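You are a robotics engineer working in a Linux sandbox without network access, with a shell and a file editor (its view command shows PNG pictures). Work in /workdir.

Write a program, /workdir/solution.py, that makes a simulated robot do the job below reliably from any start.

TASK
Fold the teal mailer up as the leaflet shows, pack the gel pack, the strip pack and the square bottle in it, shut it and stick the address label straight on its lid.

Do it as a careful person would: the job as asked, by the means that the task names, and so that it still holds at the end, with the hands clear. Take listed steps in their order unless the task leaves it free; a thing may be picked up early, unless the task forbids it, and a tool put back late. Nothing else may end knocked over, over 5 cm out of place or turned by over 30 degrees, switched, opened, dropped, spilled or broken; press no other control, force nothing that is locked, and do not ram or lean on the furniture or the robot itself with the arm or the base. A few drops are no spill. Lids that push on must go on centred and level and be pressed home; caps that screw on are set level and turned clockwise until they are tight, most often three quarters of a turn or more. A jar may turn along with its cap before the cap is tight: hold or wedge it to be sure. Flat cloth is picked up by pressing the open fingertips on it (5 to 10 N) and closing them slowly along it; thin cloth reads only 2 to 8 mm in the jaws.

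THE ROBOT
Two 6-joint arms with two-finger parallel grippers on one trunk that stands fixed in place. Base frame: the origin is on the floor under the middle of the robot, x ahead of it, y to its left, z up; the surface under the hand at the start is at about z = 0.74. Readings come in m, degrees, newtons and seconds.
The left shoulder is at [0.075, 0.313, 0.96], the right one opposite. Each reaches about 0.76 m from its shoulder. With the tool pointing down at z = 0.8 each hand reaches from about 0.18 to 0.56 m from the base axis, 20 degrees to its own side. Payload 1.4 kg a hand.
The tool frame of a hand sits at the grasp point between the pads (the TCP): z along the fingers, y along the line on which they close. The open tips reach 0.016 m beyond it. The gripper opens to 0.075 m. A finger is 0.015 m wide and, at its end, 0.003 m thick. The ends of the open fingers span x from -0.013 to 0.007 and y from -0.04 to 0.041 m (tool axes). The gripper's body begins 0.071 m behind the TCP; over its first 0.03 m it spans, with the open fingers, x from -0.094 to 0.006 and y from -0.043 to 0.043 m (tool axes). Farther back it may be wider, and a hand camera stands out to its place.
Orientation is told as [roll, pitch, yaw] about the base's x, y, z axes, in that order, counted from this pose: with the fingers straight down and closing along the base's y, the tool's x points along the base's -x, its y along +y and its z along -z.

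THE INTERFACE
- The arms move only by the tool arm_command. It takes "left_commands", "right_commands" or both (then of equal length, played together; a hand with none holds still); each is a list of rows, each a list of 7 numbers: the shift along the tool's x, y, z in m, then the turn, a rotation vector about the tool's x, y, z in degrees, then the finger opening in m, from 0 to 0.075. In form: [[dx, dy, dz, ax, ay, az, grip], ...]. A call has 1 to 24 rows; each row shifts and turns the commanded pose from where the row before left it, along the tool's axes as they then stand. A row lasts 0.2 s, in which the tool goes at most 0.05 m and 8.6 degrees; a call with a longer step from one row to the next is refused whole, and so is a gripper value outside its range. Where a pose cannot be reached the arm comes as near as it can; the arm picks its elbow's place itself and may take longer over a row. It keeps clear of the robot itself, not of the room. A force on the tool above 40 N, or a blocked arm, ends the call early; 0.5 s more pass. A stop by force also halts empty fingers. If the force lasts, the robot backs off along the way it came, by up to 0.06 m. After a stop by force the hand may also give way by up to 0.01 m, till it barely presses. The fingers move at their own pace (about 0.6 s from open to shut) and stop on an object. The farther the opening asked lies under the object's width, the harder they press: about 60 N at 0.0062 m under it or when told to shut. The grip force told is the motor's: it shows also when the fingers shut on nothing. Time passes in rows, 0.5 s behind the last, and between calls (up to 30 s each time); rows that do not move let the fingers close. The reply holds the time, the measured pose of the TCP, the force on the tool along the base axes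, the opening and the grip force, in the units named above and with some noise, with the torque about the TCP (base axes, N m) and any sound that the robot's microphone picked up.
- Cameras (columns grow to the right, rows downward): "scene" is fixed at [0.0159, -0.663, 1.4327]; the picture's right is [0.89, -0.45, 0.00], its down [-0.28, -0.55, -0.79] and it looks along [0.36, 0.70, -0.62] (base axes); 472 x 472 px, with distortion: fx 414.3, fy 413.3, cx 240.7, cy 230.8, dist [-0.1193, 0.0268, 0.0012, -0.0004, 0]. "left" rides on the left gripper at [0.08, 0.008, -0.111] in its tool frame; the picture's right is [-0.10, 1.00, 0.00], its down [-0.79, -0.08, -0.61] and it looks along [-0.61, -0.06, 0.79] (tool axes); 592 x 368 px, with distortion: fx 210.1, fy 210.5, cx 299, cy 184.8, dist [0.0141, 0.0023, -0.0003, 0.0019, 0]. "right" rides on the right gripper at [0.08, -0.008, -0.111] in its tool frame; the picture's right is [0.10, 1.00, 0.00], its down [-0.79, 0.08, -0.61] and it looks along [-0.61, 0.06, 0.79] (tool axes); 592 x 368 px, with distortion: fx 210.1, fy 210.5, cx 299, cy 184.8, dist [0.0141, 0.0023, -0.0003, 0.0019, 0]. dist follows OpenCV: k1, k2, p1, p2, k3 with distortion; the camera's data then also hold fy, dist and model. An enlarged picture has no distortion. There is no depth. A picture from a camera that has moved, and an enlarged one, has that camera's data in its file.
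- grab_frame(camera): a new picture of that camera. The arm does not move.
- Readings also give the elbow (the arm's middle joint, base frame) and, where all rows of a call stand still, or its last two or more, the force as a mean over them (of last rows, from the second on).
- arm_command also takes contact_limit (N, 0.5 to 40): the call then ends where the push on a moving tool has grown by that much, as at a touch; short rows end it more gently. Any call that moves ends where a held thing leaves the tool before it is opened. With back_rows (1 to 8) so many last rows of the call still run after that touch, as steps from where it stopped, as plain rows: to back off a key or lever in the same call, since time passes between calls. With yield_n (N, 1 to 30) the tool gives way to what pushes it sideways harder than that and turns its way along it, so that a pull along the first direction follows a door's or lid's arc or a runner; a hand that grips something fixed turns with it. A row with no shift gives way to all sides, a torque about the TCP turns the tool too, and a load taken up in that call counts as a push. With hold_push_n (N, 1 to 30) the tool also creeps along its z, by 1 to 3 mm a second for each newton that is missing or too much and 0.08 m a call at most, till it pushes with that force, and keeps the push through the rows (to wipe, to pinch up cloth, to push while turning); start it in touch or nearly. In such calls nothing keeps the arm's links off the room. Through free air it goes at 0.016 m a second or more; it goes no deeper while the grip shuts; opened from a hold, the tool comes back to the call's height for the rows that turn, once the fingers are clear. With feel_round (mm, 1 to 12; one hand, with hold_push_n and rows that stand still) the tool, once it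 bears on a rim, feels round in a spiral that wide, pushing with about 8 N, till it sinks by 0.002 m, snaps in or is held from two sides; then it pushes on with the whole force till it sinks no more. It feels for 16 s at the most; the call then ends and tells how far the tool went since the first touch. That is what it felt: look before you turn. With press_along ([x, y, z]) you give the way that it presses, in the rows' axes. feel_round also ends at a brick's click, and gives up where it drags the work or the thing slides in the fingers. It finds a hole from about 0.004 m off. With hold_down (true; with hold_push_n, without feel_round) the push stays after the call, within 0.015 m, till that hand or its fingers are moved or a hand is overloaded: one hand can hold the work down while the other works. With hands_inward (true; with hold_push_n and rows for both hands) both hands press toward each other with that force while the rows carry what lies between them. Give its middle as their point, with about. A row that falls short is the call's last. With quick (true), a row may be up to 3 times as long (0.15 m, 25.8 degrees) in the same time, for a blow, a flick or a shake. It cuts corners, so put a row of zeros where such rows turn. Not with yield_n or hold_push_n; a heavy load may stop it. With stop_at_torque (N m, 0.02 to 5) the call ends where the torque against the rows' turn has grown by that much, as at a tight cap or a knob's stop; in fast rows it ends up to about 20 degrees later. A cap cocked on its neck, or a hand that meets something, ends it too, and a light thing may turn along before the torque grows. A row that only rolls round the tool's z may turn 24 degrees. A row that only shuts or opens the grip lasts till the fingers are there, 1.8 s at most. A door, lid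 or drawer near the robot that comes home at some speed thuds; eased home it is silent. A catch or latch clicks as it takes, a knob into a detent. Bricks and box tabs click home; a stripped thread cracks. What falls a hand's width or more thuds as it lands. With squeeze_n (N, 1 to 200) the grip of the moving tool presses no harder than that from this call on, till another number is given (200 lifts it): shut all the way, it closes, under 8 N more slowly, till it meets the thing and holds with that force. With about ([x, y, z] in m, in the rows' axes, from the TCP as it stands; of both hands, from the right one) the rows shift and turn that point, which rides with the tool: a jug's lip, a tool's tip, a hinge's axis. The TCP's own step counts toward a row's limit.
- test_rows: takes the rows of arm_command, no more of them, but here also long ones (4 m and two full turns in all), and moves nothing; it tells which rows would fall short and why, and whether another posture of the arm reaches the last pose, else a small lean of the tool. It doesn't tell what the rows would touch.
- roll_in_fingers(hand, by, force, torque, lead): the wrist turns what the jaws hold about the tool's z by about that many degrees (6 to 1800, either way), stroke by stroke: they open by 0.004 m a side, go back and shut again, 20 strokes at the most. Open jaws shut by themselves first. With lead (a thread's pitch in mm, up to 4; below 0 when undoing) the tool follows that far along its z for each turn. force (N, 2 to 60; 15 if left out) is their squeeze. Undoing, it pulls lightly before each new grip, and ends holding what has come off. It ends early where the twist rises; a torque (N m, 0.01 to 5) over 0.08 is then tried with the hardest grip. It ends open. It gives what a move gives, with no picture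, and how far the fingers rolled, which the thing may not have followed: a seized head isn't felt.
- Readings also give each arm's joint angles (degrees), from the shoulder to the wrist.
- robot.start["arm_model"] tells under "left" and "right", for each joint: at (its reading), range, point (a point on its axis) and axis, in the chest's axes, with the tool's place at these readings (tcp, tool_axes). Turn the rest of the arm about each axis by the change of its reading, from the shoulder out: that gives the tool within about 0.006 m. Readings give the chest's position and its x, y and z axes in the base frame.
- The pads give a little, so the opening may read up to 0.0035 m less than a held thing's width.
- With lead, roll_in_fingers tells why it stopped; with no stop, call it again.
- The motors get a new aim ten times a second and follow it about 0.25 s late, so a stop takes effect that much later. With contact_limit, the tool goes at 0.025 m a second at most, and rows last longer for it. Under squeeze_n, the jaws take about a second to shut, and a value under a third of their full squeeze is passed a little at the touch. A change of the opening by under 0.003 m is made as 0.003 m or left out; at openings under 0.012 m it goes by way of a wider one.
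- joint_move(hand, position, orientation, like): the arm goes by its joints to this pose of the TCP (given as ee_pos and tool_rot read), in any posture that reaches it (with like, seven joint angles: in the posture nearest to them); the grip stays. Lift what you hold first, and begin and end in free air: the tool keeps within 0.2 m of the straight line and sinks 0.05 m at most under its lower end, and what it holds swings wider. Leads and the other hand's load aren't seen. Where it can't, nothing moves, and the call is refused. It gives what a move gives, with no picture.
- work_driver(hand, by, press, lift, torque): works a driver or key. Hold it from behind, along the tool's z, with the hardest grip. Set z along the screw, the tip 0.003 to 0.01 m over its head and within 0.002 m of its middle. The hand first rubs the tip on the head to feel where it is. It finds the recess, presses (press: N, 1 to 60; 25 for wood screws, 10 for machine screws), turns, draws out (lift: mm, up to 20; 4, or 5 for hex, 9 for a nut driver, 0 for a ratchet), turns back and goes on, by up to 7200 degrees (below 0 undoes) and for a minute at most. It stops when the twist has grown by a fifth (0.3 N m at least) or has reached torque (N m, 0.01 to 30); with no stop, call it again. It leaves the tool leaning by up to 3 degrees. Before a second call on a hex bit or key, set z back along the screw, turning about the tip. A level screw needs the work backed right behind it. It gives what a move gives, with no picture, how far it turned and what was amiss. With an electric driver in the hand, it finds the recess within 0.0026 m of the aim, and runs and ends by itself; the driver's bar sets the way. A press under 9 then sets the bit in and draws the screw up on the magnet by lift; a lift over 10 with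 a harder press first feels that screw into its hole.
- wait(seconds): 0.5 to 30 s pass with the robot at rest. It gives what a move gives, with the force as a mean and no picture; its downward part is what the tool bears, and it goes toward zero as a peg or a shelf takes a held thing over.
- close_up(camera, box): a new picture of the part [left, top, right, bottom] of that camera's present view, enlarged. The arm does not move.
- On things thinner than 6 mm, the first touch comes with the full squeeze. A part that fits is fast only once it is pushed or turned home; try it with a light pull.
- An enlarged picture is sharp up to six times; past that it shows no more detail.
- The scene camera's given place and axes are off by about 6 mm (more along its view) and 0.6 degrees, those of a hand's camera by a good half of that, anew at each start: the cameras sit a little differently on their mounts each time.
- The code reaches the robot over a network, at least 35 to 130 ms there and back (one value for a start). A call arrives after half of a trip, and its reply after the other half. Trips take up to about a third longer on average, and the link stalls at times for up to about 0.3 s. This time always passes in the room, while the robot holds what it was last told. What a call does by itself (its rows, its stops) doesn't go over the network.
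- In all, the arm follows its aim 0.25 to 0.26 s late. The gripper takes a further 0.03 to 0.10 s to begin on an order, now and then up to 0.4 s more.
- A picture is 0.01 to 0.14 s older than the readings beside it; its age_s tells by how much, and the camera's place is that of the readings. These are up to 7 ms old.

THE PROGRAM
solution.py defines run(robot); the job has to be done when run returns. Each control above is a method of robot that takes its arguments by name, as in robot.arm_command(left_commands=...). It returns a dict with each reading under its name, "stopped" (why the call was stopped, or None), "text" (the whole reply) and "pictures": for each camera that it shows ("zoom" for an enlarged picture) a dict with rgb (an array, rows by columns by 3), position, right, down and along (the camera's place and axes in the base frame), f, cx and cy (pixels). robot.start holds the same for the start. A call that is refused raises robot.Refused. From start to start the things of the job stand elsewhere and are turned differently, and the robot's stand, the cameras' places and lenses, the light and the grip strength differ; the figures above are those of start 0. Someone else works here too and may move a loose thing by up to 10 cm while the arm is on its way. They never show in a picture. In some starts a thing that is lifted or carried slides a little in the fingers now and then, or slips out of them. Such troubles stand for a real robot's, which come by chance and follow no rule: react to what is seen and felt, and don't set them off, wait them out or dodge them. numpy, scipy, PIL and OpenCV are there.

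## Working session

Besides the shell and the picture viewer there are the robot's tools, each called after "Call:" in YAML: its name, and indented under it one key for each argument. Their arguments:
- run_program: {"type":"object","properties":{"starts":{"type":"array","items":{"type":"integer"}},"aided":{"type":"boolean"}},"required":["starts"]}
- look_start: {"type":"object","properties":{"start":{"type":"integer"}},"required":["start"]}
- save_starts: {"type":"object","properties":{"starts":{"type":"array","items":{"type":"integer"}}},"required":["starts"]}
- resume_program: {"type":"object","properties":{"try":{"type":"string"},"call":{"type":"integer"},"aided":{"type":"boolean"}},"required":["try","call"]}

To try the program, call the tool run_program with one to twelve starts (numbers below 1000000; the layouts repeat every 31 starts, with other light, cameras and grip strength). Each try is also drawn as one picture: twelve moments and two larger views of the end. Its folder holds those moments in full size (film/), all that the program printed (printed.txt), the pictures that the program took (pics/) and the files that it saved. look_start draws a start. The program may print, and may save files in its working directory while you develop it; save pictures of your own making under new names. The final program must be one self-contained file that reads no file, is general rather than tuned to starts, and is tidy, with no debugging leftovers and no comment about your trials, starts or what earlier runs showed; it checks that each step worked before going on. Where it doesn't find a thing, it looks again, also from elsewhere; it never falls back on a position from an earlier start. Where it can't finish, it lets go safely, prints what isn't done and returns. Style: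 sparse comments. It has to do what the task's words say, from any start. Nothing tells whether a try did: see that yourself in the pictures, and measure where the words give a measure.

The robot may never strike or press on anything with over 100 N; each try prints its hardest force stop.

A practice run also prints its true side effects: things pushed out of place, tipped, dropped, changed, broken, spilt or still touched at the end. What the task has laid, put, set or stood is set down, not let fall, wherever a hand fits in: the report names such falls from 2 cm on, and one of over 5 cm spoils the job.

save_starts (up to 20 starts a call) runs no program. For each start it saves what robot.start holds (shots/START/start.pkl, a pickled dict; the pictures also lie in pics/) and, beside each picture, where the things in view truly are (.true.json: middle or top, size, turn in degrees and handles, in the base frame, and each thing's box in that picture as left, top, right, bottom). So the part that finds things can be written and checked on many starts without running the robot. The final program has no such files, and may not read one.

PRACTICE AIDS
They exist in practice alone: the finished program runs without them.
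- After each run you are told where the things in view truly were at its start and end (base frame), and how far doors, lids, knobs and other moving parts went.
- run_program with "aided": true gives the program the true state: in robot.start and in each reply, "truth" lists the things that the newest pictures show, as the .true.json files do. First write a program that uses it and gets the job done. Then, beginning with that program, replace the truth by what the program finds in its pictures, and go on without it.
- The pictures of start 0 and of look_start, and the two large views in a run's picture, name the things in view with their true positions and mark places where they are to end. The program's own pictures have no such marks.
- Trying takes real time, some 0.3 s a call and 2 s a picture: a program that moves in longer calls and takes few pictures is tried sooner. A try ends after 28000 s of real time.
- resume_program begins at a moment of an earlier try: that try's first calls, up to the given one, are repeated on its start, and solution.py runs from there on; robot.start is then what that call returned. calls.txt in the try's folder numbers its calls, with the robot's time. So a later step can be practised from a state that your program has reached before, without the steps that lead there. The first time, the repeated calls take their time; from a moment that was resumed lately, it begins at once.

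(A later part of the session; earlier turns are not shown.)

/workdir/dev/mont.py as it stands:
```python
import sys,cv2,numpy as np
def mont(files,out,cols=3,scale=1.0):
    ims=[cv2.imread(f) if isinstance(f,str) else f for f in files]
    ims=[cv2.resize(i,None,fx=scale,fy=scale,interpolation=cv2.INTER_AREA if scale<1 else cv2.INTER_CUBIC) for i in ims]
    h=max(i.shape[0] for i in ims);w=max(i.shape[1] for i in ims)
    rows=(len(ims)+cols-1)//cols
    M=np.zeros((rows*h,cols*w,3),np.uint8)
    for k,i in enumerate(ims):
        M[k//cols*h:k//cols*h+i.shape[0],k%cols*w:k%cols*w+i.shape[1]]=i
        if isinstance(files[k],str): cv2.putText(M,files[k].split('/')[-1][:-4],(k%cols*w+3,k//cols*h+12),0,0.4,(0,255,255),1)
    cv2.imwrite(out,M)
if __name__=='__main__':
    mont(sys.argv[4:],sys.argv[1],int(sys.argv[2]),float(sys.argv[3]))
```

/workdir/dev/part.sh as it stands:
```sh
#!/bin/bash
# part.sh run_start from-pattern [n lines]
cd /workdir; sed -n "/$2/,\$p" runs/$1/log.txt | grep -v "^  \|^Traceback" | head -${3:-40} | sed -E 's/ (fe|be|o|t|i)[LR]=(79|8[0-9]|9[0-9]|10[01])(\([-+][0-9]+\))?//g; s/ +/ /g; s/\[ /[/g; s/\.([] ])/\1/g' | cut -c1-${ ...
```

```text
truly, at the end (base frame, m): teal mailer middle [0.282, 0.024, 0.774], turned -77.0 degrees; teal mailer inside top [0.286, 0.025, 0.773], turned -77.0 degrees; strip pack middle [0.383, 0.389, 0.748], turned -150.0 degrees; square bottle middle [0.532, 0.416, 0.755], turned -150.0 degrees; address label middle [0.584, -0.293, 0.815], turned -78.0 degrees; teal mailer left lid wing middle [0.364, 0.155, 0.807], turned to -0.3 degrees (shut 90.0, open 0.0); teal mailer right inner wall middle [0.359, -0.081, 0.843], turned to 12.0 degrees (shut 90.0, open 0.0); teal mailer right wall top middle [0.343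, -0.091, 0.818], turned to 29.2 degrees (shut 90.0, open 0.0); teal mailer left back ear middle [0.323, 0.155, 0.748], turned to -0.2 degrees (shut 90.0, open 0.0); teal mailer right lid wing middle [0.414, -0.056, 0.808], turned to -1.4 degrees (shut 90.0, open 0.0); teal mailer lid middle [0.389, 0.049, 0.807], turned to 64.7 degrees (shut 90.0, open 0.0); teal mailer right back ear middle [0.368, -0.06, 0.771], turned to 72.6 degrees (shut 90.0, open 0.0); teal mailer right outer wall middle [0.323, -0.082, 0.795], turned to 61.0 degrees (shut 90.0, open 0.0); teal mailer back wall middle [0.352, 0.04, 0.749], turned to 50.9 degrees (shut 90.0, open 0.0); teal mailer tuck flap middle [0.403, 0.053, 0.884], turned to -0.9 degrees (shut 90.0, open 0.0); teal mailer left outer wall middle [0.253, 0.148, 0.773], turned to 0.8 degrees (shut 90.0, open 0.0)
truly, parts that move: teal mailer tuck flap turns from 90 (shut) to 0 (open) degrees: 0 at the start, -1.1 to 0 on the way, -0.9 at the end; teal mailer left lid wing turns from 90 (shut) to 0 (open) degrees: -0 at the start, -0.3 to 3.3 on the way, -0.3 at the end; teal mailer lid turns from 90 (shut) to 0 (open) degrees: 0 at the start, -1.8 to 71.3 on the way, 64.7 at the end; teal mailer left back ear turns from 90 (shut) to 0 (open) degrees: -0 at the start, -0.9 to 0.8 on the way, -0.2 at the end; teal mailer left front ear turns from 90 (shut) to 0 (open) degrees: -0 at the start, -53 to -0 on the way, -29 at the end; teal mailer right lid wing turns from 90 (shut) to 0 (open) degrees: -0 at the start, -4.5 to 0.3 on the way, -1.4 at the end; teal mailer back wall turns from 90 (shut) to 0 (open) degrees: -0 at the start, -0.9 to 115.2 on the way, 50.9 at the end; teal mailer left inner wall turns from 90 (shut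) to 0 (open) degrees: -0 at the start, -0 to -0 on the way, -0 at the end
EXC

start 4: the program ran to its end; ended at 368 s after 183 calls; force stops 0; side effects: wj mailer lid is still touched; wj mailer flap is still touched; wj mailer left dust is still touched; picture: runs/090_start4/film.png
truly, at the start (base frame, m): teal mailer middle [0.367, -0.011, 0.741], turned -109.0 degrees; gel pack middle [0.449, 0.292, 0.748], turned -144.0 degrees; teal mailer inside top [0.371, -0.012, 0.743], turned -109.0 degrees; strip pack middle [0.58, 0.221, 0.748], turned 51.0 degrees; square bottle middle [0.371, 0.397, 0.755], turned -44.0 degrees; address label middle [0.366, -0.377, 0.815], turned -80.0 degrees; label feeder middle [0.402, -0.37, 0.777], turned -80.0 degrees; teal mailer right inner wall middle [0.304, -0.192, 0.741], turned to 0.0 degrees (shut 90.0, open 0.0); teal mailer right wall top middle [0.314, -0.162, 0.741], turned to 0.0 degrees (shut 90.0, open 0.0); manifold lid middle [0.293, 0.774, 0.765], turned -90.0 degrees; teal mailer right outer wall middle [0.325, -0.131, 0.741], turned to -0.0 degrees (shut 90.0, open 0.0); teal mailer right back ear middle [0.405, -0.15, 0.741], turned to 0.0 degrees (shut 90.0, open 0.0); teal mailer right lid wing middle [0.487, -0.168, 0.741], turned to 0.0 degrees (shut 90.0, open 0.0); teal mailer right front ear middle [0.251, -0.096, 0.741], turned to -0.0 degrees (shut 90.0, open 0.0); stopcock holder middle [0.4, 0.79, 0.748], turned -90.0 degrees
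truly, at the end (base frame, m): teal mailer middle [0.432, -0.03, 0.746], turned -64.0 degrees; gel pack middle [0.447, 0.512, 0.748], turned -150.0 degrees; teal mailer inside top [0.435, -0.028, 0.748], turned -64.0 degrees; strip pack middle [0.522, 0.427, 0.748], turned 60.0 degrees; square bottle middle [0.371, 0.397, 0.755], turned -44.0 degrees; address label middle [0.366, -0.377, 0.815], turned -80.0 degrees; teal mailer left lid wing middle [0.396, 0.073, 0.843], turned to 39.7 degrees (shut 90.0, open 0.0); teal mailer lid middle [0.452, -0.014, 0.852], turned to 9.4 degrees (shut 90.0, open 0.0); teal mailer left back ear middle [0.424, 0.099, 0.768], turned to -1.2 degrees (shut 90.0, open 0.0); teal mailer back wall middle [0.475, -0.008, 0.775], turned to 100.7 degrees (shut 90.0, open 0.0); teal mailer left outer wall middle [0.376, 0.085, 0.741], turned to 2.7 degrees (shut 90.0, open 0.0); teal mailer left front ear middle [0.322, 0.047, 0.768], turned to -27.0 degrees (shut 90.0, open 0.0); teal mailer tuck flap middle [0.427, -0.023, 0.925], turned to -0.2 degrees (shut 90.0, open 0.0); teal mailer front wall middle [0.382, -0.052, 0.775], turned to 88.1 degrees (shut 90.0, open 0.0); teal mailer left wall top middle [0.362, 0.114, 0.741], turned to 0.4 degrees (shut 90.0, open 0.0); teal mailer left inner wall middle [0.349, 0.143, 0.742], turned to -0.0 degrees (shut 90.0, open 0.0)
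truly, parts that move: teal mailer right inner wall turns from 90 (shut) to 0 (open) degrees: 0 at the start, 0 to 0 on the way, -0 at the end; teal mailer right wall top turns from 90 (shut) to 0 (open) degrees: 0 at the start, 0 to 0 on the way, 0 at the end; teal mailer right outer wall turns from 90 (shut) to 0 (open) degrees: -0 at the start, -0.1 to 1.2 on the way, 0.9 at the end; teal mailer right back ear turns from 90 (shut) to 0 (open) degrees: 0 at the start, 0 to 0.3 on the way, 0.3 at the end; teal mailer right lid wing turns from 90 (shut) to 0 (open) degrees: 0 at the start, 0 to 0.3 on the way, 0.3 at the end; teal mailer right front ear turns from 90 (shut) to 0 (open) degrees: -0 at the start, -54.7 to -0 on the way, -23.6 at the end; teal mailer left front ear turns from 90 (shut) to 0 (open) degrees: -0 at the start, -54.7 to -0 on the way, -27 at the end; teal mailer left inner wall turns from 90 (shut) to 0 (open) degrees: 0 at the start, 0 to 0 on the way, -0 at the end
EXC

start 6: the program ran to its end; ended at 830 s after 551 calls; force stops 0; side effects: wj label is still touched; picture: runs/090_start6/film.png
truly, at the start (base frame, m): teal mailer middle [0.43, -0.059, 0.741], turned -93.0 degrees; gel pack middle [0.517, 0.254, 0.748], turned 119.0 degrees; teal mailer inside top [0.434, -0.059, 0.743], turned -93.0 degrees; strip pack middle [0.413, 0.264, 0.748], turned 61.0 degrees; square bottle middle [0.606, 0.359, 0.755], turned 9.0 degrees; address label middle [0.503, -0.371, 0.815], turned -95.0 degrees; teal mailer right front ear middle [0.343, -0.173, 0.741], turned to -0.0 degrees (shut 90.0, open 0.0); teal mailer front wall middle [0.348, -0.055, 0.741], turned to -0.0 degrees (shut 90.0, open 0.0);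 teal mailer right outer wall middle [0.424, -0.186, 0.741], turned to -0.0 degrees (shut 90.0, open 0.0); teal mailer right wall top middle [0.422, -0.218, 0.741], turned to 0.0 degrees (shut 90.0, open 0.0); teal mailer right inner wall middle [0.421, -0.25, 0.741], turned to 0.0 degrees (shut 90.0, open 0.0); teal mailer left front ear middle [0.354, 0.064, 0.741], turned to -0.0 degrees (shut 90.0, open 0.0); teal mailer right back ear middle [0.506, -0.181, 0.741], turned to 0.0 degrees (shut 90.0, open 0.0); teal mailer back wall middle [0.513, -0.063, 0.741], turned to -0.0 degrees (shut 90.0, open 0.0); teal mailer left outer wall middle [0.436, 0.069, 0.741], turned to -0.0 degrees (shut 90.0, open 0.0); teal mailer left wall top middle [0.438, 0.101, 0.741], turned to 0.0 degrees (shut 90.0, open 0.0)
truly, at the end (base frame, m): teal mailer middle [0.391, -0.005, 0.741], turned -90.0 degrees; address label middle [0.3, -0.284, 0.898], turned -136.0 degrees; teal mailer left wall top middle [0.392, 0.091, 0.8], turned to 82.2 degrees (shut 90.0, open 0.0); teal mailer left lid wing middle [0.393, 0.077, 0.777], turned to 103.3 degrees (shut 90.0, open 0.0); teal mailer left inner wall middle [0.392, 0.087, 0.772], turned to 97.0 degrees (shut 90.0, open 0.0); teal mailer left outer wall middle [0.392, 0.094, 0.771], turned to 89.6 degrees (shut 90.0, open 0.0); teal mailer left front ear middle [0.361, 0.091, 0.769], turned to 89.5 degrees (shut 90.0, open 0.0); teal mailer lid middle [0.392, -0.005, 0.797], turned to 91.2 degrees (shut 90.0, open 0.0); teal mailer back wall middle [0.445, -0.005, 0.771], turned to 91.3 degrees (shut 90.0, open 0.0); teal mailer tuck flap middle [0.34, -0.004, 0.769], turned to 88.3 degrees (shut 90.0, open 0.0); teal mailer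 front wall middle [0.337, -0.004, 0.77], turned to 89.1 degrees (shut 90.0, open 0.0); teal mailer right wall top middle [0.391, -0.1, 0.8], turned to 81.7 degrees (shut 90.0, open 0.0); teal mailer right inner wall middle [0.391, -0.096, 0.772], turned to 97.5 degrees (shut 90.0, open 0.0); teal mailer right outer wall middle [0.391, -0.103, 0.771], turned to 89.6 degrees (shut 90.0, open 0.0); teal mailer right front ear middle [0.36, -0.1, 0.769], turned to 89.5 degrees (shut 90.0, open 0.0); label feeder middle [0.54, -0.374, 0.777], turned -95.0 degrees
truly, parts that move: teal mailer right front ear turns from 90 (shut) to 0 (open) degrees: -0 at the start, -51.4 to 141.5 on the way, 89.5 at the end; teal mailer front wall turns from 90 (shut) to 0 (open) degrees: -0 at the start, -0 to 154.3 on the way, 89.1 at the end; teal mailer right outer wall turns from 90 (shut) to 0 (open) degrees: -0 at the start, -0 to 90.5 on the way, 89.6 at the end; teal mailer right wall top turns from 90 (shut) to 0 (open) degrees: 0 at the start, 0 to 98.5 on the way, 81.7 at the end; teal mailer right inner wall turns from 90 (shut) to 0 (open) degrees: 0 at the start, 0 to 107.4 on the way, 97.5 at the end; teal mailer left front ear turns from 90 (shut) to 0 (open) degrees: -0 at the start, -51.4 to 160.2 on the way, 89.5 at the end; teal mailer right back ear turns from 90 (shut) to 0 (open) degrees: 0 at the start, 0 to 146.7 on the way, 89.5 at the end; teal mailer back wall turns from 90 (shut) to 0 (open) degrees: -0 at the start, -1.3 to 122.8 on the way, 91.3 at the end
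EXC

start 12: the program ran to its end; ended at 1109 s after 693 calls; force stops 0; side effects: wj label on the floor; picture: runs/090_start12/film.png
truly, at the start (base frame, m): teal mailer middle [0.48, -0.122, 0.741], turned -117.0 degrees; gel pack middle [0.746, 0.212, 0.748], turned -104.0 degrees; teal mailer inside top [0.484, -0.124, 0.743], turned -117.0 degrees; strip pack middle [0.541, 0.177, 0.748], turned -111.0 degrees; square bottle middle [0.542, 0.329, 0.755], turned -148.0 degrees; address label middle [0.474, -0.426, 0.815], turned -120.0 degrees; label feeder middle [0.506, -0.444, 0.777], turned -120.0 degrees; teal mailer right inner wall middle [0.394, -0.294, 0.741], turned to 0.0 degrees (shut 90.0, open 0.0); manifold lid middle [0.443, 0.674, 0.765], turned -90.0 degrees; teal mailer right wall top middle [0.409, -0.265, 0.741], turned to 0.0 degrees (shut 90.0, open 0.0); teal mailer right outer wall middle [0.423, -0.236, 0.741], turned to -0.0 degrees (shut 90.0, open 0.0); teal mailer right front ear middle [0.354, -0.192, 0.741], turned to -0.0 degrees (shut 90.0, open 0.0); teal mailer right back ear middle [0.5, -0.265, 0.741], turned to 0.0 degrees (shut 90.0, open 0.0); stopcock holder middle [0.55, 0.69, 0.748], turned -90.0 degrees; teal mailer right lid wing middle [0.579, -0.293, 0.741], turned to 0.0 degrees (shut 90.0, open 0.0)
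truly, at the end (base frame, m): address label middle [0.407, -0.258, 0.0], turned -126.0 degrees; teal mailer left wall top middle [0.4, 0.092, 0.8], turned to 80.3 degrees (shut 90.0, open 0.0); teal mailer left lid wing middle [0.4, 0.078, 0.777], turned to 103.3 degrees (shut 90.0, open 0.0); teal mailer left inner wall middle [0.4, 0.088, 0.772], turned to 98.9 degrees (shut 90.0, open 0.0); teal mailer left outer wall middle [0.401, 0.095, 0.771], turned to 89.6 degrees (shut 90.0, open 0.0); teal mailer left front ear middle [0.37, 0.095, 0.769], turned to 89.5 degrees (shut 90.0, open 0.0); teal mailer lid middle [0.39, -0.003, 0.797], turned to 91.3 degrees (shut 90.0, open 0.0); teal mailer back wall middle [0.442, -0.009, 0.771], turned to 91.1 degrees (shut 90.0, open 0.0); teal mailer tuck flap middle [0.338, 0.003, 0.769], turned to 88.2 degrees (shut 90.0, open 0.0); teal mailer front wall middle [0.335, 0.003, 0.77], turned to 89.3 degrees (shut 90.0, open 0.0); teal mailer right wall top middle [0.378, -0.098, 0.8], turned to 82.3 degrees (shut 90.0, open 0.0); teal mailer right inner wall middle [0.378, -0.094, 0.772], turned to 96.9 degrees (shut 90.0, open 0.0); teal mailer right outer wall middle [0.378, -0.101, 0.771], turned to 89.6 degrees (shut 90.0, open 0.0); teal mailer right front ear middle [0.348, -0.094, 0.769], turned to 89.5 degrees (shut 90.0, open 0.0); label feeder middle [0.506, -0.444, 0.777], turned -120.0 degrees
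truly, parts that move: teal mailer right inner wall turns from 90 (shut) to 0 (open) degrees: 0 at the start, 0 to 100.9 on the way, 96.9 at the end; teal mailer right wall top turns from 90 (shut) to 0 (open) degrees: 0 at the start, 0 to 98.5 on the way, 82.3 at the end; teal mailer right outer wall turns from 90 (shut) to 0 (open) degrees: -0 at the start, -0 to 90.5 on the way, 89.6 at the end; teal mailer right front ear turns from 90 (shut) to 0 (open) degrees: -0 at the start, -51.6 to 142.2 on the way, 89.5 at the end; teal mailer right back ear turns from 90 (shut) to 0 (open) degrees: 0 at the start, 0 to 148 on the way, 89.5 at the end; teal mailer right lid wing turns from 90 (shut) to 0 (open) degrees: 0 at the start, 0 to 172 on the way, 103.3 at the end; teal mailer front wall turns from 90 (shut) to 0 (open) degrees: 0 at the start, 0 to 154.3 on the way, 89.3 at the end; teal mailer back wall turns from 90 (shut) to 0 (open) degrees: -0 at the start, -1.1 to 123.1 on the way, 91.1 at the end
EXC

start 16: the program ran to its end; ended at 105 s after 58 calls; force stops 0; side effects: wj chiller is still touched; picture: runs/090_start16/film.png
truly, at the start (base frame, m): teal mailer middle [0.443, 0.061, 0.742], turned -116.0 degrees; gel pack middle [0.683, 0.265, 0.748], turned 118.0 degrees; teal mailer inside top [0.446, 0.059, 0.743], turned -116.0 degrees; strip pack middle [0.499, 0.352, 0.748], turned -129.0 degrees; square bottle middle [0.386, 0.303, 0.755], turned 155.0 degrees; address label middle [0.586, -0.373, 0.815], turned -72.0 degrees; teal mailer right inner wall middle [0.358, -0.111, 0.742], turned to -0.0 degrees (shut 90.0, open 0.0); teal mailer right wall top middle [0.372, -0.082, 0.742], turned to -0.0 degrees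 (shut 90.0, open 0.0); teal mailer right outer wall middle [0.386, -0.053, 0.742], turned to -0.0 degrees (shut 90.0, open 0.0); teal mailer right front ear middle [0.317, -0.009, 0.742], turned to -0.0 degrees (shut 90.0, open 0.0); teal mailer left front ear middle [0.422, 0.203, 0.742], turned to -0.0 degrees (shut 90.0, open 0.0); teal mailer right back ear middle [0.463, -0.081, 0.742], turned to -0.0 degrees (shut 90.0, open 0.0); teal mailer left wall top middle [0.513, 0.204, 0.742], turned to -0.0 degrees (shut 90.0, open 0.0); teal mailer left inner wall middle [0.527, 0.233, 0.742], turned to -0.0 degrees (shut 90.0, open 0.0); teal mailer left outer wall middle [0.499, 0.175, 0.742], turned to -0.0 degrees (shut 90.0, open 0.0); teal mailer front wall middle [0.369, 0.098, 0.742], turned to -0.0 degrees (shut 90.0, open 0.0)
truly, at the end (base frame, m): teal mailer middle [0.443, 0.061, 0.742], turned -116.0 degrees; gel pack middle [0.677, 0.256, 0.748], turned 122.0 degrees; teal mailer inside top [0.446, 0.059, 0.743], turned -116.0 degrees; strip pack middle [0.501, 0.491, 0.748], turned -120.0 degrees; square bottle middle [0.383, 0.507, 0.755], turned 150.0 degrees; address label middle [0.586, -0.373, 0.815], turned -72.0 degrees; teal mailer left inner wall middle [0.527, 0.233, 0.742], turned to -0.0 degrees (shut 90.0, open 0.0); teal mailer left wall top middle [0.513, 0.204, 0.742], turned to -0.0 degrees (shut 90.0, open 0.0); teal mailer left back ear middle [0.568, 0.131, 0.742], turned to -0.0 degrees (shut 90.0, open 0.0); teal mailer left outer wall middle [0.499, 0.175, 0.742], turned to -0.0 degrees (shut 90.0, open 0.0); teal mailer left lid wing middle [0.639, 0.085, 0.742], turned to -0.0 degrees (shut 90.0, open 0.0); teal mailer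 left front ear middle [0.422, 0.203, 0.742], turned to -0.0 degrees (shut 90.0, open 0.0); teal mailer right inner wall middle [0.358, -0.111, 0.742], turned to -0.0 degrees (shut 90.0, open 0.0); teal mailer back wall middle [0.517, 0.024, 0.742], turned to -0.0 degrees (shut 90.0, open 0.0); teal mailer lid middle [0.59, -0.012, 0.742], turned to -0.0 degrees (shut 90.0, open 0.0); teal mailer right wall top middle [0.372, -0.082, 0.742], turned to -0.0 degrees (shut 90.0, open 0.0)
truly, parts that move: teal mailer right inner wall turns from 90 (shut) to 0 (open) degrees: -0 at the start, -0 to -0 on the way, -0 at the end; teal mailer right wall top turns from 90 (shut) to 0 (open) degrees: -0 at the start, -0 to -0 on the way, -0 at the end; teal mailer right outer wall turns from 90 (shut) to 0 (open) degrees: -0 at the start, -0 to -0 on the way, -0 at the end; teal mailer right front ear turns from 90 (shut) to 0 (open) degrees: -0 at the start, -0 to -0 on the way, -0 at the end; teal mailer left front ear turns from 90 (shut) to 0 (open) degrees: -0 at the start, -0 to -0 on the way, -0 at the end; teal mailer right back ear turns from 90 (shut) to 0 (open) degrees: -0 at the start, -0 to -0 on the way, -0 at the end; teal mailer left wall top turns from 90 (shut) to 0 (open) degrees: -0 at the start, -0 to -0 on the way, -0 at the end; teal mailer left inner wall turns from 90 (shut) to 0 (open) degrees: -0 at the start, -0 to -0 on the way, -0 at the end
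EXC

start 18: the program ran to its end; ended at 89 s after 54 calls; force stops 0; side effects: none; picture: runs/090_start18/film.png
truly, at the start (base frame, m): teal mailer middle [0.349, -0.051, 0.741], turned -115.0 degrees; gel pack middle [0.444, 0.295, 0.748], turned 134.0 degrees; teal mailer inside top [0.353, -0.052, 0.743], turned -115.0 degrees; strip pack middle [0.594, 0.229, 0.748], turned -99.0 degrees; square bottle middle [0.316, 0.258, 0.755], turned 109.0 degrees; address label middle [0.461, -0.397, 0.815], turned -115.0 degrees; teal mailer right outer wall middle [0.296, -0.167, 0.741], turned to -0.0 degrees (shut 90.0, open 0.0); teal mailer right wall top middle [0.283, -0.196, 0.741], turned to 0.0 degrees (shut 90.0, open 0.0); teal mailer right front ear middle [0.226, -0.125, 0.741], turned to -0.0 degrees (shut 90.0, open 0.0); teal mailer right back ear middle [0.374, -0.192, 0.741], turned to 0.0 degrees (shut 90.0, open 0.0); teal mailer right inner wall middle [0.27, -0.225, 0.741], turned to 0.0 degrees (shut 90.0, open 0.0); teal mailer left front ear middle [0.324, 0.091, 0.741], turned to -0.0 degrees (shut 90.0, open 0.0); teal mailer left inner wall middle [0.429, 0.124, 0.741], turned to 0.0 degrees (shut 90.0, open 0.0); teal mailer front wall middle [0.274, -0.016, 0.741], turned to 0.0 degrees (shut 90.0, open 0.0); teal mailer back wall middle [0.425, -0.085, 0.741], turned to -0.0 degrees (shut 90.0, open 0.0); teal mailer left wall top middle [0.416, 0.095, 0.741], turned to 0.0 degrees (shut 90.0, open 0.0)
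truly, at the end (base frame, m): teal mailer middle [0.349, -0.051, 0.741], turned -115.0 degrees; gel pack middle [0.449, 0.512, 0.748], turned 150.0 degrees; teal mailer inside top [0.353, -0.052, 0.743], turned -115.0 degrees; strip pack middle [0.594, 0.229, 0.748], turned -99.0 degrees; square bottle middle [0.314, 0.509, 0.755], turned 121.0 degrees; address label middle [0.461, -0.397, 0.815], turned -115.0 degrees; teal mailer left inner wall middle [0.429, 0.124, 0.741], turned to 0.0 degrees (shut 90.0, open 0.0); teal mailer right inner wall middle [0.27, -0.225, 0.741], turned to 0.0 degrees (shut 90.0, open 0.0); teal mailer right wall top middle [0.283, -0.196, 0.741], turned to 0.0 degrees (shut 90.0, open 0.0); teal mailer left wall top middle [0.416, 0.095, 0.741], turned to 0.0 degrees (shut 90.0, open 0.0); teal mailer right back ear middle [0.374, -0.192, 0.741], turned to 0.0 degrees (shut 90.0, open 0.0); teal mailer right outer wall middle [0.296, -0.167, 0.741], turned to -0.0 degrees (shut 90.0, open 0.0); teal mailer left back ear middle [0.473, 0.023, 0.741], turned to 0.0 degrees (shut 90.0, open 0.0); teal mailer left outer wall middle [0.402, 0.065, 0.741], turned to -0.0 degrees (shut 90.0, open 0.0); teal mailer right lid wing middle [0.455, -0.218, 0.741], turned to 0.0 degrees (shut 90.0, open 0.0); teal mailer left lid wing middle [0.545, -0.021, 0.741], turned to 0.0 degrees (shut 90.0, open 0.0)
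truly, parts that move: teal mailer right outer wall turns from 90 (shut) to 0 (open) degrees: -0 at the start, -0 to -0 on the way, -0 at the end; teal mailer right wall top turns from 90 (shut) to 0 (open) degrees: 0 at the start, 0 to 0 on the way, 0 at the end; teal mailer right front ear turns from 90 (shut) to 0 (open) degrees: -0 at the start, -0 to -0 on the way, -0 at the end; teal mailer right back ear turns from 90 (shut) to 0 (open) degrees: 0 at the start, 0 to 0 on the way, 0 at the end; teal mailer right inner wall turns from 90 (shut) to 0 (open) degrees: 0 at the start, 0 to 0 on the way, 0 at the end; teal mailer left front ear turns from 90 (shut) to 0 (open) degrees: -0 at the start, -0 to -0 on the way, -0 at the end; teal mailer left inner wall turns from 90 (shut) to 0 (open) degrees: 0 at the start, 0 to 0 on the way, 0 at the end; teal mailer front wall turns from 90 (shut) to 0 (open) degrees: 0 at the start, 0 to 0 on the way, 0 at the end
EXC

start 30: the program ran to its end; ended at 160 s after 89 calls; force stops 0; side effects: none; picture: runs/090_start30/film.png
truly, at the start (base frame, m): teal mailer middle [0.457, 0.144, 0.741], turned -93.0 degrees; gel pack middle [0.734, 0.261, 0.748], turned 111.0 degrees; teal mailer inside top [0.461, 0.144, 0.743], turned -93.0 degrees; strip pack middle [0.564, 0.393, 0.748], turned 165.0 degrees; square bottle middle [0.43, 0.452, 0.755], turned -5.0 degrees; address label middle [0.48, -0.3, 0.815], turned -75.0 degrees; teal mailer right front ear middle [0.369, 0.03, 0.741], turned to -0.0 degrees (shut 90.0, open 0.0); teal mailer right wall top middle [0.449, -0.016, 0.741], turned to 0.0 degrees (shut 90.0, open 0.0); teal mailer right inner wall middle [0.447, -0.047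, 0.741], turned to 0.0 degrees (shut 90.0, open 0.0); teal mailer right outer wall middle [0.451, 0.017, 0.741], turned to -0.0 degrees (shut 90.0, open 0.0); teal mailer front wall middle [0.375, 0.148, 0.741], turned to -0.0 degrees (shut 90.0, open 0.0); teal mailer right back ear middle [0.533, 0.021, 0.741], turned to 0.0 degrees (shut 90.0, open 0.0); teal mailer left front ear middle [0.382, 0.267, 0.741], turned to -0.0 degrees (shut 90.0, open 0.0); teal mailer back wall middle [0.54, 0.139, 0.741], turned to -0.0 degrees (shut 90.0, open 0.0); teal mailer left outer wall middle [0.464, 0.271, 0.741], turned to -0.0 degrees (shut 90.0, open 0.0); teal mailer right lid wing middle [0.616, 0.027, 0.741], turned to 0.0 degrees (shut 90.0, open 0.0)
truly, at the end (base frame, m): teal mailer middle [0.439, 0.131, 0.742], turned -94.0 degrees; gel pack middle [0.684, 0.242, 0.748], turned 133.0 degrees; teal mailer inside top [0.443, 0.131, 0.743], turned -94.0 degrees; strip pack middle [0.564, 0.393, 0.748], turned 165.0 degrees; square bottle middle [0.43, 0.452, 0.755], turned -5.0 degrees; address label middle [0.48, -0.3, 0.815], turned -75.0 degrees; teal mailer left front ear middle [0.366, 0.256, 0.742], turned to 0.0 degrees (shut 90.0, open 0.0); teal mailer left outer wall middle [0.448, 0.258, 0.742], turned to -0.0 degrees (shut 90.0, open 0.0); teal mailer left wall top middle [0.451, 0.29, 0.742], turned to 0.0 degrees (shut 90.0, open 0.0); teal mailer front wall middle [0.356, 0.137, 0.741], turned to 0.0 degrees (shut 90.0, open 0.0); teal mailer left inner wall middle [0.453, 0.322, 0.742], turned to 0.0 degrees (shut 90.0, open 0.0); label feeder middle [0.516, -0.29, 0.777], turned -75.0 degrees; teal mailer left back ear middle [0.529, 0.243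, 0.742], turned to 0.0 degrees (shut 90.0, open 0.0); teal mailer right front ear middle [0.348, 0.019, 0.742], turned to 0.0 degrees (shut 90.0, open 0.0); teal mailer back wall middle [0.522, 0.125, 0.742], turned to -0.0 degrees (shut 90.0, open 0.0); teal mailer right inner wall middle [0.424, -0.06, 0.742], turned to 0.0 degrees (shut 90.0, open 0.0)
truly, parts that move: teal mailer right front ear turns from 90 (shut) to 0 (open) degrees: -0 at the start, -0 to -0 on the way, 0 at the end; teal mailer right wall top turns from 90 (shut) to 0 (open) degrees: 0 at the start, 0 to 0 on the way, 0 at the end; teal mailer right inner wall turns from 90 (shut) to 0 (open) degrees: 0 at the start, 0 to 0 on the way, 0 at the end; teal mailer right outer wall turns from 90 (shut) to 0 (open) degrees: -0 at the start, -0 to -0 on the way, -0 at the end; teal mailer front wall turns from 90 (shut) to 0 (open) degrees: -0 at the start, -0 to -0 on the way, 0 at the end; teal mailer right back ear turns from 90 (shut) to 0 (open) degrees: 0 at the start, 0 to 0 on the way, 0 at the end; teal mailer left front ear turns from 90 (shut) to 0 (open) degrees: -0 at the start, -0 to -0 on the way, 0 at the end; teal mailer back wall turns from 90 (shut) to 0 (open) degrees: -0 at the start, -0 to -0 on the way, -0 at the end
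EXC
```

```bash
cd /workdir; for s in 7 23 3 4 16 18 30 0 6 12 29 20; do echo "== $s $(grep -c . runs/090_start$s/log.txt) $(grep SAVED runs/090_start$s/log.txt | tail -1)"; grep -E "^  File|Failure|NoRoom|Error" runs/090_start$s/log.txt | sed -E 's/.*line [0-9]+, in //' | grep -v "^ " | tail -5 | tr '\n' '>' ; echo; done
```

```text
== 7 173 [259] SAVED ears1
experiment>fold_sides>fold_side>roll_side><run_path>.Failure: a side wall does not click home>
== 23 95 [178] SAVED back
fold_sides>fold_side>fold_ear>plan><run_path>.NoRoom: the hands have no room>
== 3 143 [241] SAVED ears1
experiment>fold_sides>fold_side>roll_side><run_path>.Failure: a side wall does not click home>
== 4 84 [183] SAVED back
experiment>fold_sides>fold_side>plan><run_path>.NoRoom: the hands have no room>
== 16 52 [30] SAVED cal
pick>go>move>commands><run_path>.Failure: the left arm cannot reach far enough>
== 18 51 [30] SAVED cal
pick>go>move>commands><run_path>.Failure: the left arm cannot reach far enough>
== 30 51 [30] SAVED cal
run>experiment>set_aside><run_path>.Failure: the gel pack cannot be moved aside>
== 0 297 [606] SAVED shut
experiment>stick_label>lay_label>watch_box><run_path>.Failure: the mailer does not look shut>
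== 6 276 [517] SAVED shut
stick_label>peel_label>spot_label>seek><run_path>.Failure: the address label is not to be seen>
== 12 325 [645] SAVED shut
stick_label>peel_label>spot_label>seek><run_path>.Failure: the address label is not to be seen>
== 29 297 [604] SAVED shut
experiment>stick_label>lay_label>watch_box><run_path>.Failure: the mailer does not look shut>
== 20 286 [554] SAVED hover
```

```bash
cd /workdir; for s in 7 23 4 3; do echo == $s; W=230 dev/part.sh 090_start$s "SAVED front" 26; done
```

```text
== 7
[152] SAVED front
[152] plan lifting [-1 45 10 -70 443 -58 -49] [5 10 20 3 19 50] 1.12 1l.casing:wL=3 2l.casing:wL=3
[152] plan holding [0 62 -4 17 21 91] [23 8 129 3 4 50] 1.41 0l.casing:wL=3 1l.casing:wL=3
[165] down [0.441, -0.072, 0.757] -49.0 t15 feR=-21 front=85 beR=1 | l at [-71.7 136 56.2] goal [-72 132.1 54.9] F [0.1 -0.3 1.1] w 2.2
[167] held [0.434, -0.074, 0.743] -49.0 t1 oR=1 lid=15 feR=-19 front=85 beR=1 back=24 | l at [-74.2 120.4 50.7] goal [-72 119.9 56.8] F [1.3 -0.5 -0.3] w 2.2
[170] follow 92 2.87 2.72 l at [-71.9 53.6 95.8] goal [-72 51 87.4] F [9.2 -1.5 -4.9] w 2.2
[171] follow 92 1.73 2.97 l at [-73.1 52.6 92 ] goal [-72 51 87.4] F [12 -1.7 -13.5] w 2.2
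[176] follow 134 20.06 7.66 l at [-67.1 5.1 85.9] goal [-72 -3.4 65.4] F [3.4 -2.9 -8.4] w 2.2
[177] follow 134 17.13 9.81 l at [-67.4 3.4 83.4] goal [-72 -3.4 65.4] F [4.7 -3.9 -11.6] w 2.2
[178] over [0.433, -0.088, 0.745] -48.0 t2 lid=54 oL=2 back=78 feL=-20 front=85 wR=1 | l at [-67.4 3.4 83.4] goal [-72 -3.4 65.4] F [4.7 -3.9 -11.6] w 2.2
[182] look 0.47 [0 0] err [-10.2 7.9 0 ] 1.5 front=85(-1) feL=-20(-5) back=39(+44) feR=-19(-3) lid=54(-49)
[182] pinch -69.54 34.75 -67.05
[182] SAVED back
[182] plan tucking [360 -10 -75] [24 14 63 2 7 50] 2.67 0l.casing:wL=2 1l.casing:wL=2 2l.casing:wL=2 3l.casing:wL=2
[187] look 0.06 [-12 -66] err [6.5 69.9 0 ] -1.0 front=85(-1) feL=-20(-5) back=38(+37) feR=-19(-3) lid=52(-48)
[189] look 0.18 [-6 0] err [-6.6 4.1 0 ] -1.0 front=85(-1) feL=-20(-5) back=38(+37) feR=-19(-3) lid=52(-48)
[191] look 0.19 [0 0] err [-12.6 4.2 0 ] -1.0 front=85(-1) feL=-20(-5) back=38(+37) feR=-19(-3) lid=52(-48)
[194] look 0.15 [6 0] err [-12.6 4.2 0 ] -1.0 front=85(-1) feL=-20(-5) back=38(+37) feR=-19(-3) lid=52(-48)
[196] look 0.18 [-6 0] err [-6.6 4.1 0 ] -1.0 front=85(-1) feL=-20(-5) back=38(+37) feR=-19(-3) lid=52(-48)
[198] look 0.18 [0 0] err [-12.6 4.2 0 ] -1.0 front=85(-1) feL=-20(-5) back=38(+37) feR=-19(-3) lid=52(-48)
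[201] look 0.16 [0 -6] err [-6.9 10.4 0 ] -1.0 front=85(-1) feL=-20(-5) back=38(+37) feR=-19(-3) lid=50(-46)
[203] look 0.17 [0 0] err [-7 4.4 0 ] -1.0 front=85(-1) feL=-20(-5) back=38(+37) feR=-19(-3) lid=50(-46)
[203] plan sweeping [37 30 179 0 150] [18 16 17 28 5 50] 0.03 
[210] follow 150 -9.63 0.5 r at [69.3 -46.7 16.2] goal [67.3 -32.1 22 ] F [-5.6 3.9 -5.1] w 0.0
[211] follow 150 -9.36 0.5 r at [69.3 -46.4 15.9] goal [67.3 -32.1 22 ] F [-4.3 3.1 -3.5] w 0.0
[212] ear [0.298, -0.023, 0.753] -72.0 t12 feR=1 front=87 oR=1 lid=54 tR=-1 back=31 iR=-1 | r at [69.3 -46.4 15.9] goal [67.3 -32.1 22 ] F [-4.3 3.1 -3.5] w 0.0
== 23
[147] SAVED front
[147] plan lifting [-1 45 9 -70 466 5 -37] [6 9 20 3 19 50] 1.11 1l.casing:wL=3 2l.casing:wL=3
[147] plan holding [180 67 -3 -1 21 107] [6 7 115 3 4 50] 1.57 0r.casing:front=7 0l.casing:wL=3 1r.casing:flap=7 1l.casing:wL=3
[158] route right 2.31 [2 94 205 50 8 50] 3 0r.reach[26 34 100 31 16 116]=2 1r.reach[27 38 94 33 15 114]=3
[160] down [0.451, -0.01, 0.762] -37.0 t17 wL=6 feR=-23 lid=1 front=88 beR=1 | l at [-70.2 135.9 56.4] goal [-72 132.1 54.9] F [-0.9 -0.2 0.5] w 33.6
[162] held [0.442, -0.015, 0.748] -36.0 t4 wL=5 oR=4 feR=-23 lid=16 beR=2 front=88 back=24 | l at [-74.9 119.9 50.7] goal [-72 119.9 56.8] F [2.1 -0.5 -0.3] w 33.6
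[165] follow 92 -5.13 1.01 l at [-68.5 45.6 97.6] goal [-72 51 87.5] F [3.9 0 -2.7] w 33.6
[166] follow 92 -4.54 0.5 l at [-69.1 46.2 96.2] goal [-72 51 87.5] F [6.2 0.6 -6.9] w 33.6
[172] follow 134 7.4 3.46 l at [-56.1 -15.7 90.1] goal [-72 -3.4 65.4] F [-1.7 0.6 -4.6] w 33.6
[173] follow 134 2.19 3.78 l at [-60.8 -15.1 81.6] goal [-72 -3.4 65.4] F [-1.2 0.8 -5.5] w 33.8
[174] over [0.448, -0.019, 0.744] -39.0 t1 wL=23 lid=20 feL=-27 oL=1 back=114 front=88 | l at [-60.8 -15.1 81.6] goal [-72 -3.4 65.4] F [-1.2 0.8 -5.5] w 33.8
[178] look 0.76 [0 0] err [-3.6 13.9 0 ] 2.6 front=88(-3) feR=-23(-5) feL=-27(-3) back=85(+0) lid=19(-1) wL=30(-30)
[178] pinch -67.55 29.45 -68.3
[178] SAVED back
[178] plan tucking [349 1 -81] [9 14 31 -1 7 50] 4.88 0l.casing:wL=-1 1l.casing:wL=-1 2l.casing:wL=-1 3l.casing:wL=-1
[183] look 0.18 [-12 -42] err [-6.5 52.5 0 ] 9.8 front=88(-3) feR=-23(-5) feL=-27(-3) back=58(+17) lid=25(-21) wL=20(-20)
[185] look 0.54 [0 0] err [-17.9 5.8 0 ] 0.9 front=88(-2) feR=-23(-5) feL=-27(-3) back=58(+1) lid=25(-2) wL=20(-20)
[188] look 0.54 [6 -0] err [-18.9 8.7 0 ] 2.3 front=88(-2) feR=-23(-6) feL=-27(-2) back=56(+9) lid=28(-12) wL=22(-22)
[191] look 0.5 [6 0] err [-18.6 5 0 ] 1.0 front=88(-2) feR=-23(-6) feL=-27(-2) back=56(+3) lid=28(-4) wL=25(-25)
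[191] plan sweeping [39 40 200 39 186] [14 10 -42 13 -2 50] 19.38 0r.trunk=-35 1r.trunk=-42 1r.finger:feR=-2 2r.trunk=10
[191] Traceback (most recent call last):
<run_path>.NoRoom: the hands have no room

[191] real 642.47 cpu 60.33
== 4
[153] SAVED front
[153] plan lifting [-1 45 10 -71 433 -57 -53] [6 9 20 3 19 50] 1.09 1l.casing:wL=3 2l.casing:wL=3
[153] plan holding [0 42 -3 0 21 87] [27 7 133 3 4 50] 1.49 0l.table=7 0l.casing:wL=3 1l.casing:wL=3
[166] down [0.423, -0.058, 0.761] -51.0 t19 wL=6 front=89 lid=1 feR=-18 oR=1 | l at [-68.8 136.4 58.4] goal [-72 132.1 54.9] F [0.6 -0.5 0.6] w 33.5
[168] held [0.411, -0.057, 0.742] -51.0 t0 wL=9 front=89 oR=1 lid=11 back=32 feR=-24 | l at [-75.3 122.2 47.3] goal [-72 119.9 56.8] F [0.9 -1 1 ] w 33.5
[171] follow 92 -2.55 1.04 l at [-70.1 48.2 98.3] goal [-72 51 87.5] F [6.3 0.2 -4.4] w 33.5
[172] follow 92 -2.2 0.72 l at [-70.6 48.5 96.8] goal [-72 51 87.5] F [9.6 0.7 -9.2] w 33.5
[177] follow 134 5.37 2.38 l at [-61.7 -12.2 83.2] goal [-72 -3.4 65.4] F [0.2 1.6 -3.6] w 33.5
[178] follow 134 2.65 2.71 l at [-64.1 -10.8 77.5] goal [-72 -3.4 65.4] F [-0.5 1.1 -3.8] w 33.5
[179] over [0.42, -0.058, 0.743] -55.0 t1 wL=19 lid=12 feL=-27 oL=1 front=89 back=123 | l at [-64.1 -10.8 77.5] goal [-72 -3.4 65.4] F [-0.5 1.1 -3.8] w 33.5
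[183] look 0.63 [0 0] err [3.6 5.6 -0 ] 0.6 feR=-24(-2) feL=-27(-2) lid=9(-5) front=88(-3) back=101(-1) wL=40(-40)
[183] pinch -62.26 32.89 -66.65
[183] SAVED back
[183] plan tucking [360 -10 -75] [18 14 63 -5 2 50] 8.77 0l.casing:wL=-5 1l.casing:wL=-5 2r.finger:beR=2 2l.casing:wL=-5 3l.casing:wL=-5
[183] Traceback (most recent call last):
<run_path>.NoRoom: the hands have no room

[183] real 649.88 cpu 53.35
== 3
[152] SAVED front
[152] plan lifting [-1 45 10 -67 434 -15 -49] [5 16 16 2 18 50] 1.47 1l.casing:wL=2 2l.casing:wL=2
[152] plan holding [0 55 -3 13 21 88] [26 13 130 2 5 50] 1.69 0l.casing:wL=2 1l.casing:wL=2
[165] down [0.426, -0.023, 0.757] -49.0 t16 wL=3 front=85 beL=1 lid=1 feR=-19 | l at [-69.5 135.4 56.4] goal [-72 132.1 54.9] F [-1.2 0.2 1.8] w 2.2
[167] held [0.417, -0.025, 0.743] -49.0 t1 wL=2 oR=1 beL=1 lid=15 front=85 feR=-23 back=25 | l at [-72.7 119 50.5] goal [-72 119.9 56.8] F [-0.6 -0.3 -0 ] w 2.2
[170] follow 92 1.53 2.14 l at [-71.4 52.4 93.2] goal [-72 51 87.4] F [5.3 -1.1 -3.8] w 2.2
[171] follow 92 0.92 2.27 l at [-72.3 51.8 90.9] goal [-72 51 87.4] F [6.9 -1.3 -10.4] w 2.2
[176] follow 134 8.66 4.34 l at [-62.3 -8.4 83.9] goal [-72 -3.4 65.4] F [4.3 0.6 -7 ] w 2.2
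[177] follow 134 6.86 5.25 l at [-62.3 -9.8 82.7] goal [-72 -3.4 65.4] F [4.1 0.2 -8.6] w 2.2
[178] over [0.422, -0.039, 0.745] -50.0 t2 wL=1 lid=19 oL=2 feL=-29 back=110 front=85 | l at [-62.3 -9.8 82.7] goal [-72 -3.4 65.4] F [4.1 0.2 -8.6] w 2.2
[182] look 0.91 [0 0] err [-2.2 4.6 0 ] 0.2 lid=16(-0) feL=-29(+1) back=75(+0) front=85(-1) feR=-23(-5)
[182] pinch -69.95 33.28 -68.03
[182] SAVED back
[182] plan tucking [389 6 -73] [21 14 99 2 9 50] 2.63 0l.casing:wL=2 1l.casing:wL=2 2l.casing:wL=2 3l.casing:wL=2
[187] look 0.92 [0 0] err [-2.5 3.4 0 ] 0.5 lid=18(+0) feL=-29(+1) back=63(-0) front=85(-1) feR=-23(-5)
[190] look 0.91 [0 0] err [-2.3 3.4 0 ] -0.1 lid=18(+0) feL=-29(+1) back=62(-0) front=85(-1) feR=-23(-5)
[193] look 0.92 [0 0] err [-1.6 4.2 0 ] 0.9 lid=19(+0) feL=-29(+1) back=61(-0) front=85(-1) feR=-23(-5)
[193] plan sweeping [28 0 160 0 150] [24 32 65 30 13 50] 0.0 
[200] follow 150 1.18 0.73 r at [69.1 -32.1 21.3] goal [67.3 -32.1 22 ] F [-0.7 -0.4 0.8] w 0.0
[201] follow 150 -0.8 0.62 r at [68 -33.7 21.3] goal [67.3 -32.1 22 ] F [-0.6 -0.6 1.3] w 0.0
[202] ear [0.346, -0.007, 0.742] -73.0 t0 feR=138 wL=1 beL=-1 lid=20 front=82 back=60 | r at [68 -33.7 21.3] goal [67.3 -32.1 22 ] F [-0.6 -0.6 1.3] w 0.0
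[205] ear [0.346, -0.008, 0.742] -73.0 t0 wL=1 beL=-1 lid=20 back=60 | r at [136.2 -34.5 66.3] goal [138 -36.1 66.1] F [3 -1.4 4.6] w 0.0
[208] look 0.91 [0 0] err [-2 3.3 0 ] 0.7 lid=20(+1) feL=-29(+1) back=60(-1) front=82(+1)
[211] look 0.89 [0 0] err [-2.2 3.7 0 ] -0.0 lid=20(+0) feL=-29(+2) back=59(-0) front=82(+1)
[214] look 0.86 [0 0] err [-2 4.4 0 ] 0.2 lid=21(+0) feL=-29(+2) back=58(-0) front=82(+1)
[214] plan sweeping [34 6 193 0 145] [11 20 159 12 4 50] 0.02 
```

```bash
cd /workdir; for d in runs/090_start{29,20,0,6,12} runs/081_start*; do echo "$d $(grep -E 'plan lifting' $d/log.txt | cut -c19-60 | tr -s ' ') $(grep -E '\] down \[' $d/log.txt | head -1 | sed -E 's/.* (t[0-9]+) .*l at (\[[^]]*\]).* w /\1 \2 w/' | tr -s ' ') | $(grep -E '\] over \[' $d/log.txt | grep back= | head -1 | grep -oE '(lid|back)=[-0-9]+' | tr '\n' ' ') $(grep -E '\] pinch' $d/log.txt | cut -c12-)"; done; grep -n "!" runs/090_start{23,4,7}/log.txt | cut -c1-220 | head -20; rm -f pics/m.png; python3 dev/mont.py pics/m.png 6 0.62 runs/090_start{4,7,3,20}/s*_{down,held}.jpg runs/090_start{4,7,3,20}/s1[67]?_over.jpg
```

```text
runs/090_start29  [ 1. 45. 10. -71. 468. -9. -37.] [ 6. t16 [-71.2 134.2 55. ] w2.0 | lid=4 back=124   -71.31 29.35 -70.79
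runs/090_start20  [ -1. 32. -11. -71. 451. -31. -45.] [ 6. t17 [-69.7 136. 55.5] w2.1 | lid=6 back=121   -66.71 33.78 -71.73
runs/090_start0  [ -1. 45. 10. -71. 434. -55. -53.] [ 6. t16 [-70.4 136.7 56. ] w2.0 | lid=9 back=120   -71.59 33.9 -71.4
runs/090_start6  [ -1. 45. 10. -71. 456. -29. -43.] [ 6. t18 [-71.4 136.1 56. ] w2.1 | lid=6 back=122   -74.49 30.65 -71.18
runs/090_start12  [ -1. 45. 10. -71. 457. -30. -42.] [ 6. t17 [-70.4 135.9 55.2] w2.2 | lid=6 back=122   -69.96 30.75 -71.25
runs/081_start1   |  
runs/081_start10  [ -1. 45. 10. -71. 444. -69. -49.] [ 7. t16 [-71.9 136. 56.4] w2.1 | lid=4 back=125   -71.81 31.31 -71.59
runs/081_start14  [ -1. 45. 10. -70. 453. -36. -44.] [ 6. t17 [-69.2 136.2 55.5] w2.2 | lid=6 back=123   -71.35 29.68 -70.55
runs/081_start20  [ -1. 45. 9. -70. 439. -48. -51.] [ 6. t16 [-69.4 135.6 55.4] w2.1 | lid=8 back=120   -66.73 34.1 -71.14
runs/081_start23  [ 1. 48. 6. -70. 469. 8. -34.] [ 7. t14 [-70. 135.7 54.7] w2.2 | lid=3 back=125   -69.41 32.42 -71.22
runs/081_start27  [ -1. 51. 7. -70. 442. -42. -49.] [ 5. t15 [-71.7 135.9 55.8] w2.2 | lid=5 back=124   -68.9 33.19 -70.37
runs/081_start29  [ -1. 41. 4. -71. 466. -15. -37.] [ 6. t16 [-70.5 136.2 55.8] w2.0 | lid=6 back=122   -70.16 35.5 -72.44
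runs/081_start5  [ -1. 45. 10. -71. 436. -70. -52.] [ 6. t16 [-72. 133.2 56. ] w2.0 | lid=6 back=123   -71.24 29.83 -70.71
runs/081_start7  [ -1. 45. 12. -71. 443. -68. -49.] [ 6. t15 [-69.8 136.5 56.5] w2.2 | lid=11 back=118   -69.34 35.4 -71.9
runs/081_start9  [ -1. 47. 9. -68. 442. 4. -48.] [ 5. t16 [-71.1 136.7 56.8] w2.0 | lid=7 back=121   -69.56 33.92 -68.82
runs/090_start23/log.txt:39:[85]    ! arm_command stopped in row 3 (left hand): the force on the tool passed its limit a []
runs/090_start7/log.txt:43:[105]    ! arm_command stopped in row 2 (right hand): the force on the tool passed its limit  []
runs/090_start7/log.txt:135:[350]    ! arm_command stopped in row 5 (right hand): the held thing left the tool; the comma [][ WARN:0@0.026] global loadsave.cpp:275 findDecoder imread_('runs/090_start20/s1[67]?_over.jpg'): can't open/read file: check file path/integrity
Traceback (most recent call last):
  File "/workdir/dev/mont.py", line 13, in <module>
    mont(sys.argv[4:],sys.argv[1],int(sys.argv[2]),float(sys.argv[3]))
    ~~~~^^^^^^^^^^^^^^^^^^^^^^^^^^^^^^^^^^^^^^^^^^^^^^^^^^^^^^^^^^^^^^
  File "/workdir/dev/mont.py", line 4, in mont
    ims=[cv2.resize(i,None,fx=scale,fy=scale,interpolation=cv2.INTER_AREA if scale<1 else cv2.INTER_CUBIC) for i in ims]
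         ~~~~~~~~~~^^^^^^^^^^^^^^^^^^^^^^^^^^^^^^^^^^^^^^^^^^^^^^^^^^^^^^^^^^^^^^^^^^^^^^^^^^^^^^^^^^^^^^^
cv2.error: OpenCV(4.12.0) /io/opencv/modules/imgproc/src/resize.cpp:4208: error: (-215:Assertion failed) !ssize.empty() in function 'resize'
```

View /workdir/pics/m.png

```text
The path /workdir/pics/m.png does not exist. Please provide a valid path.
```

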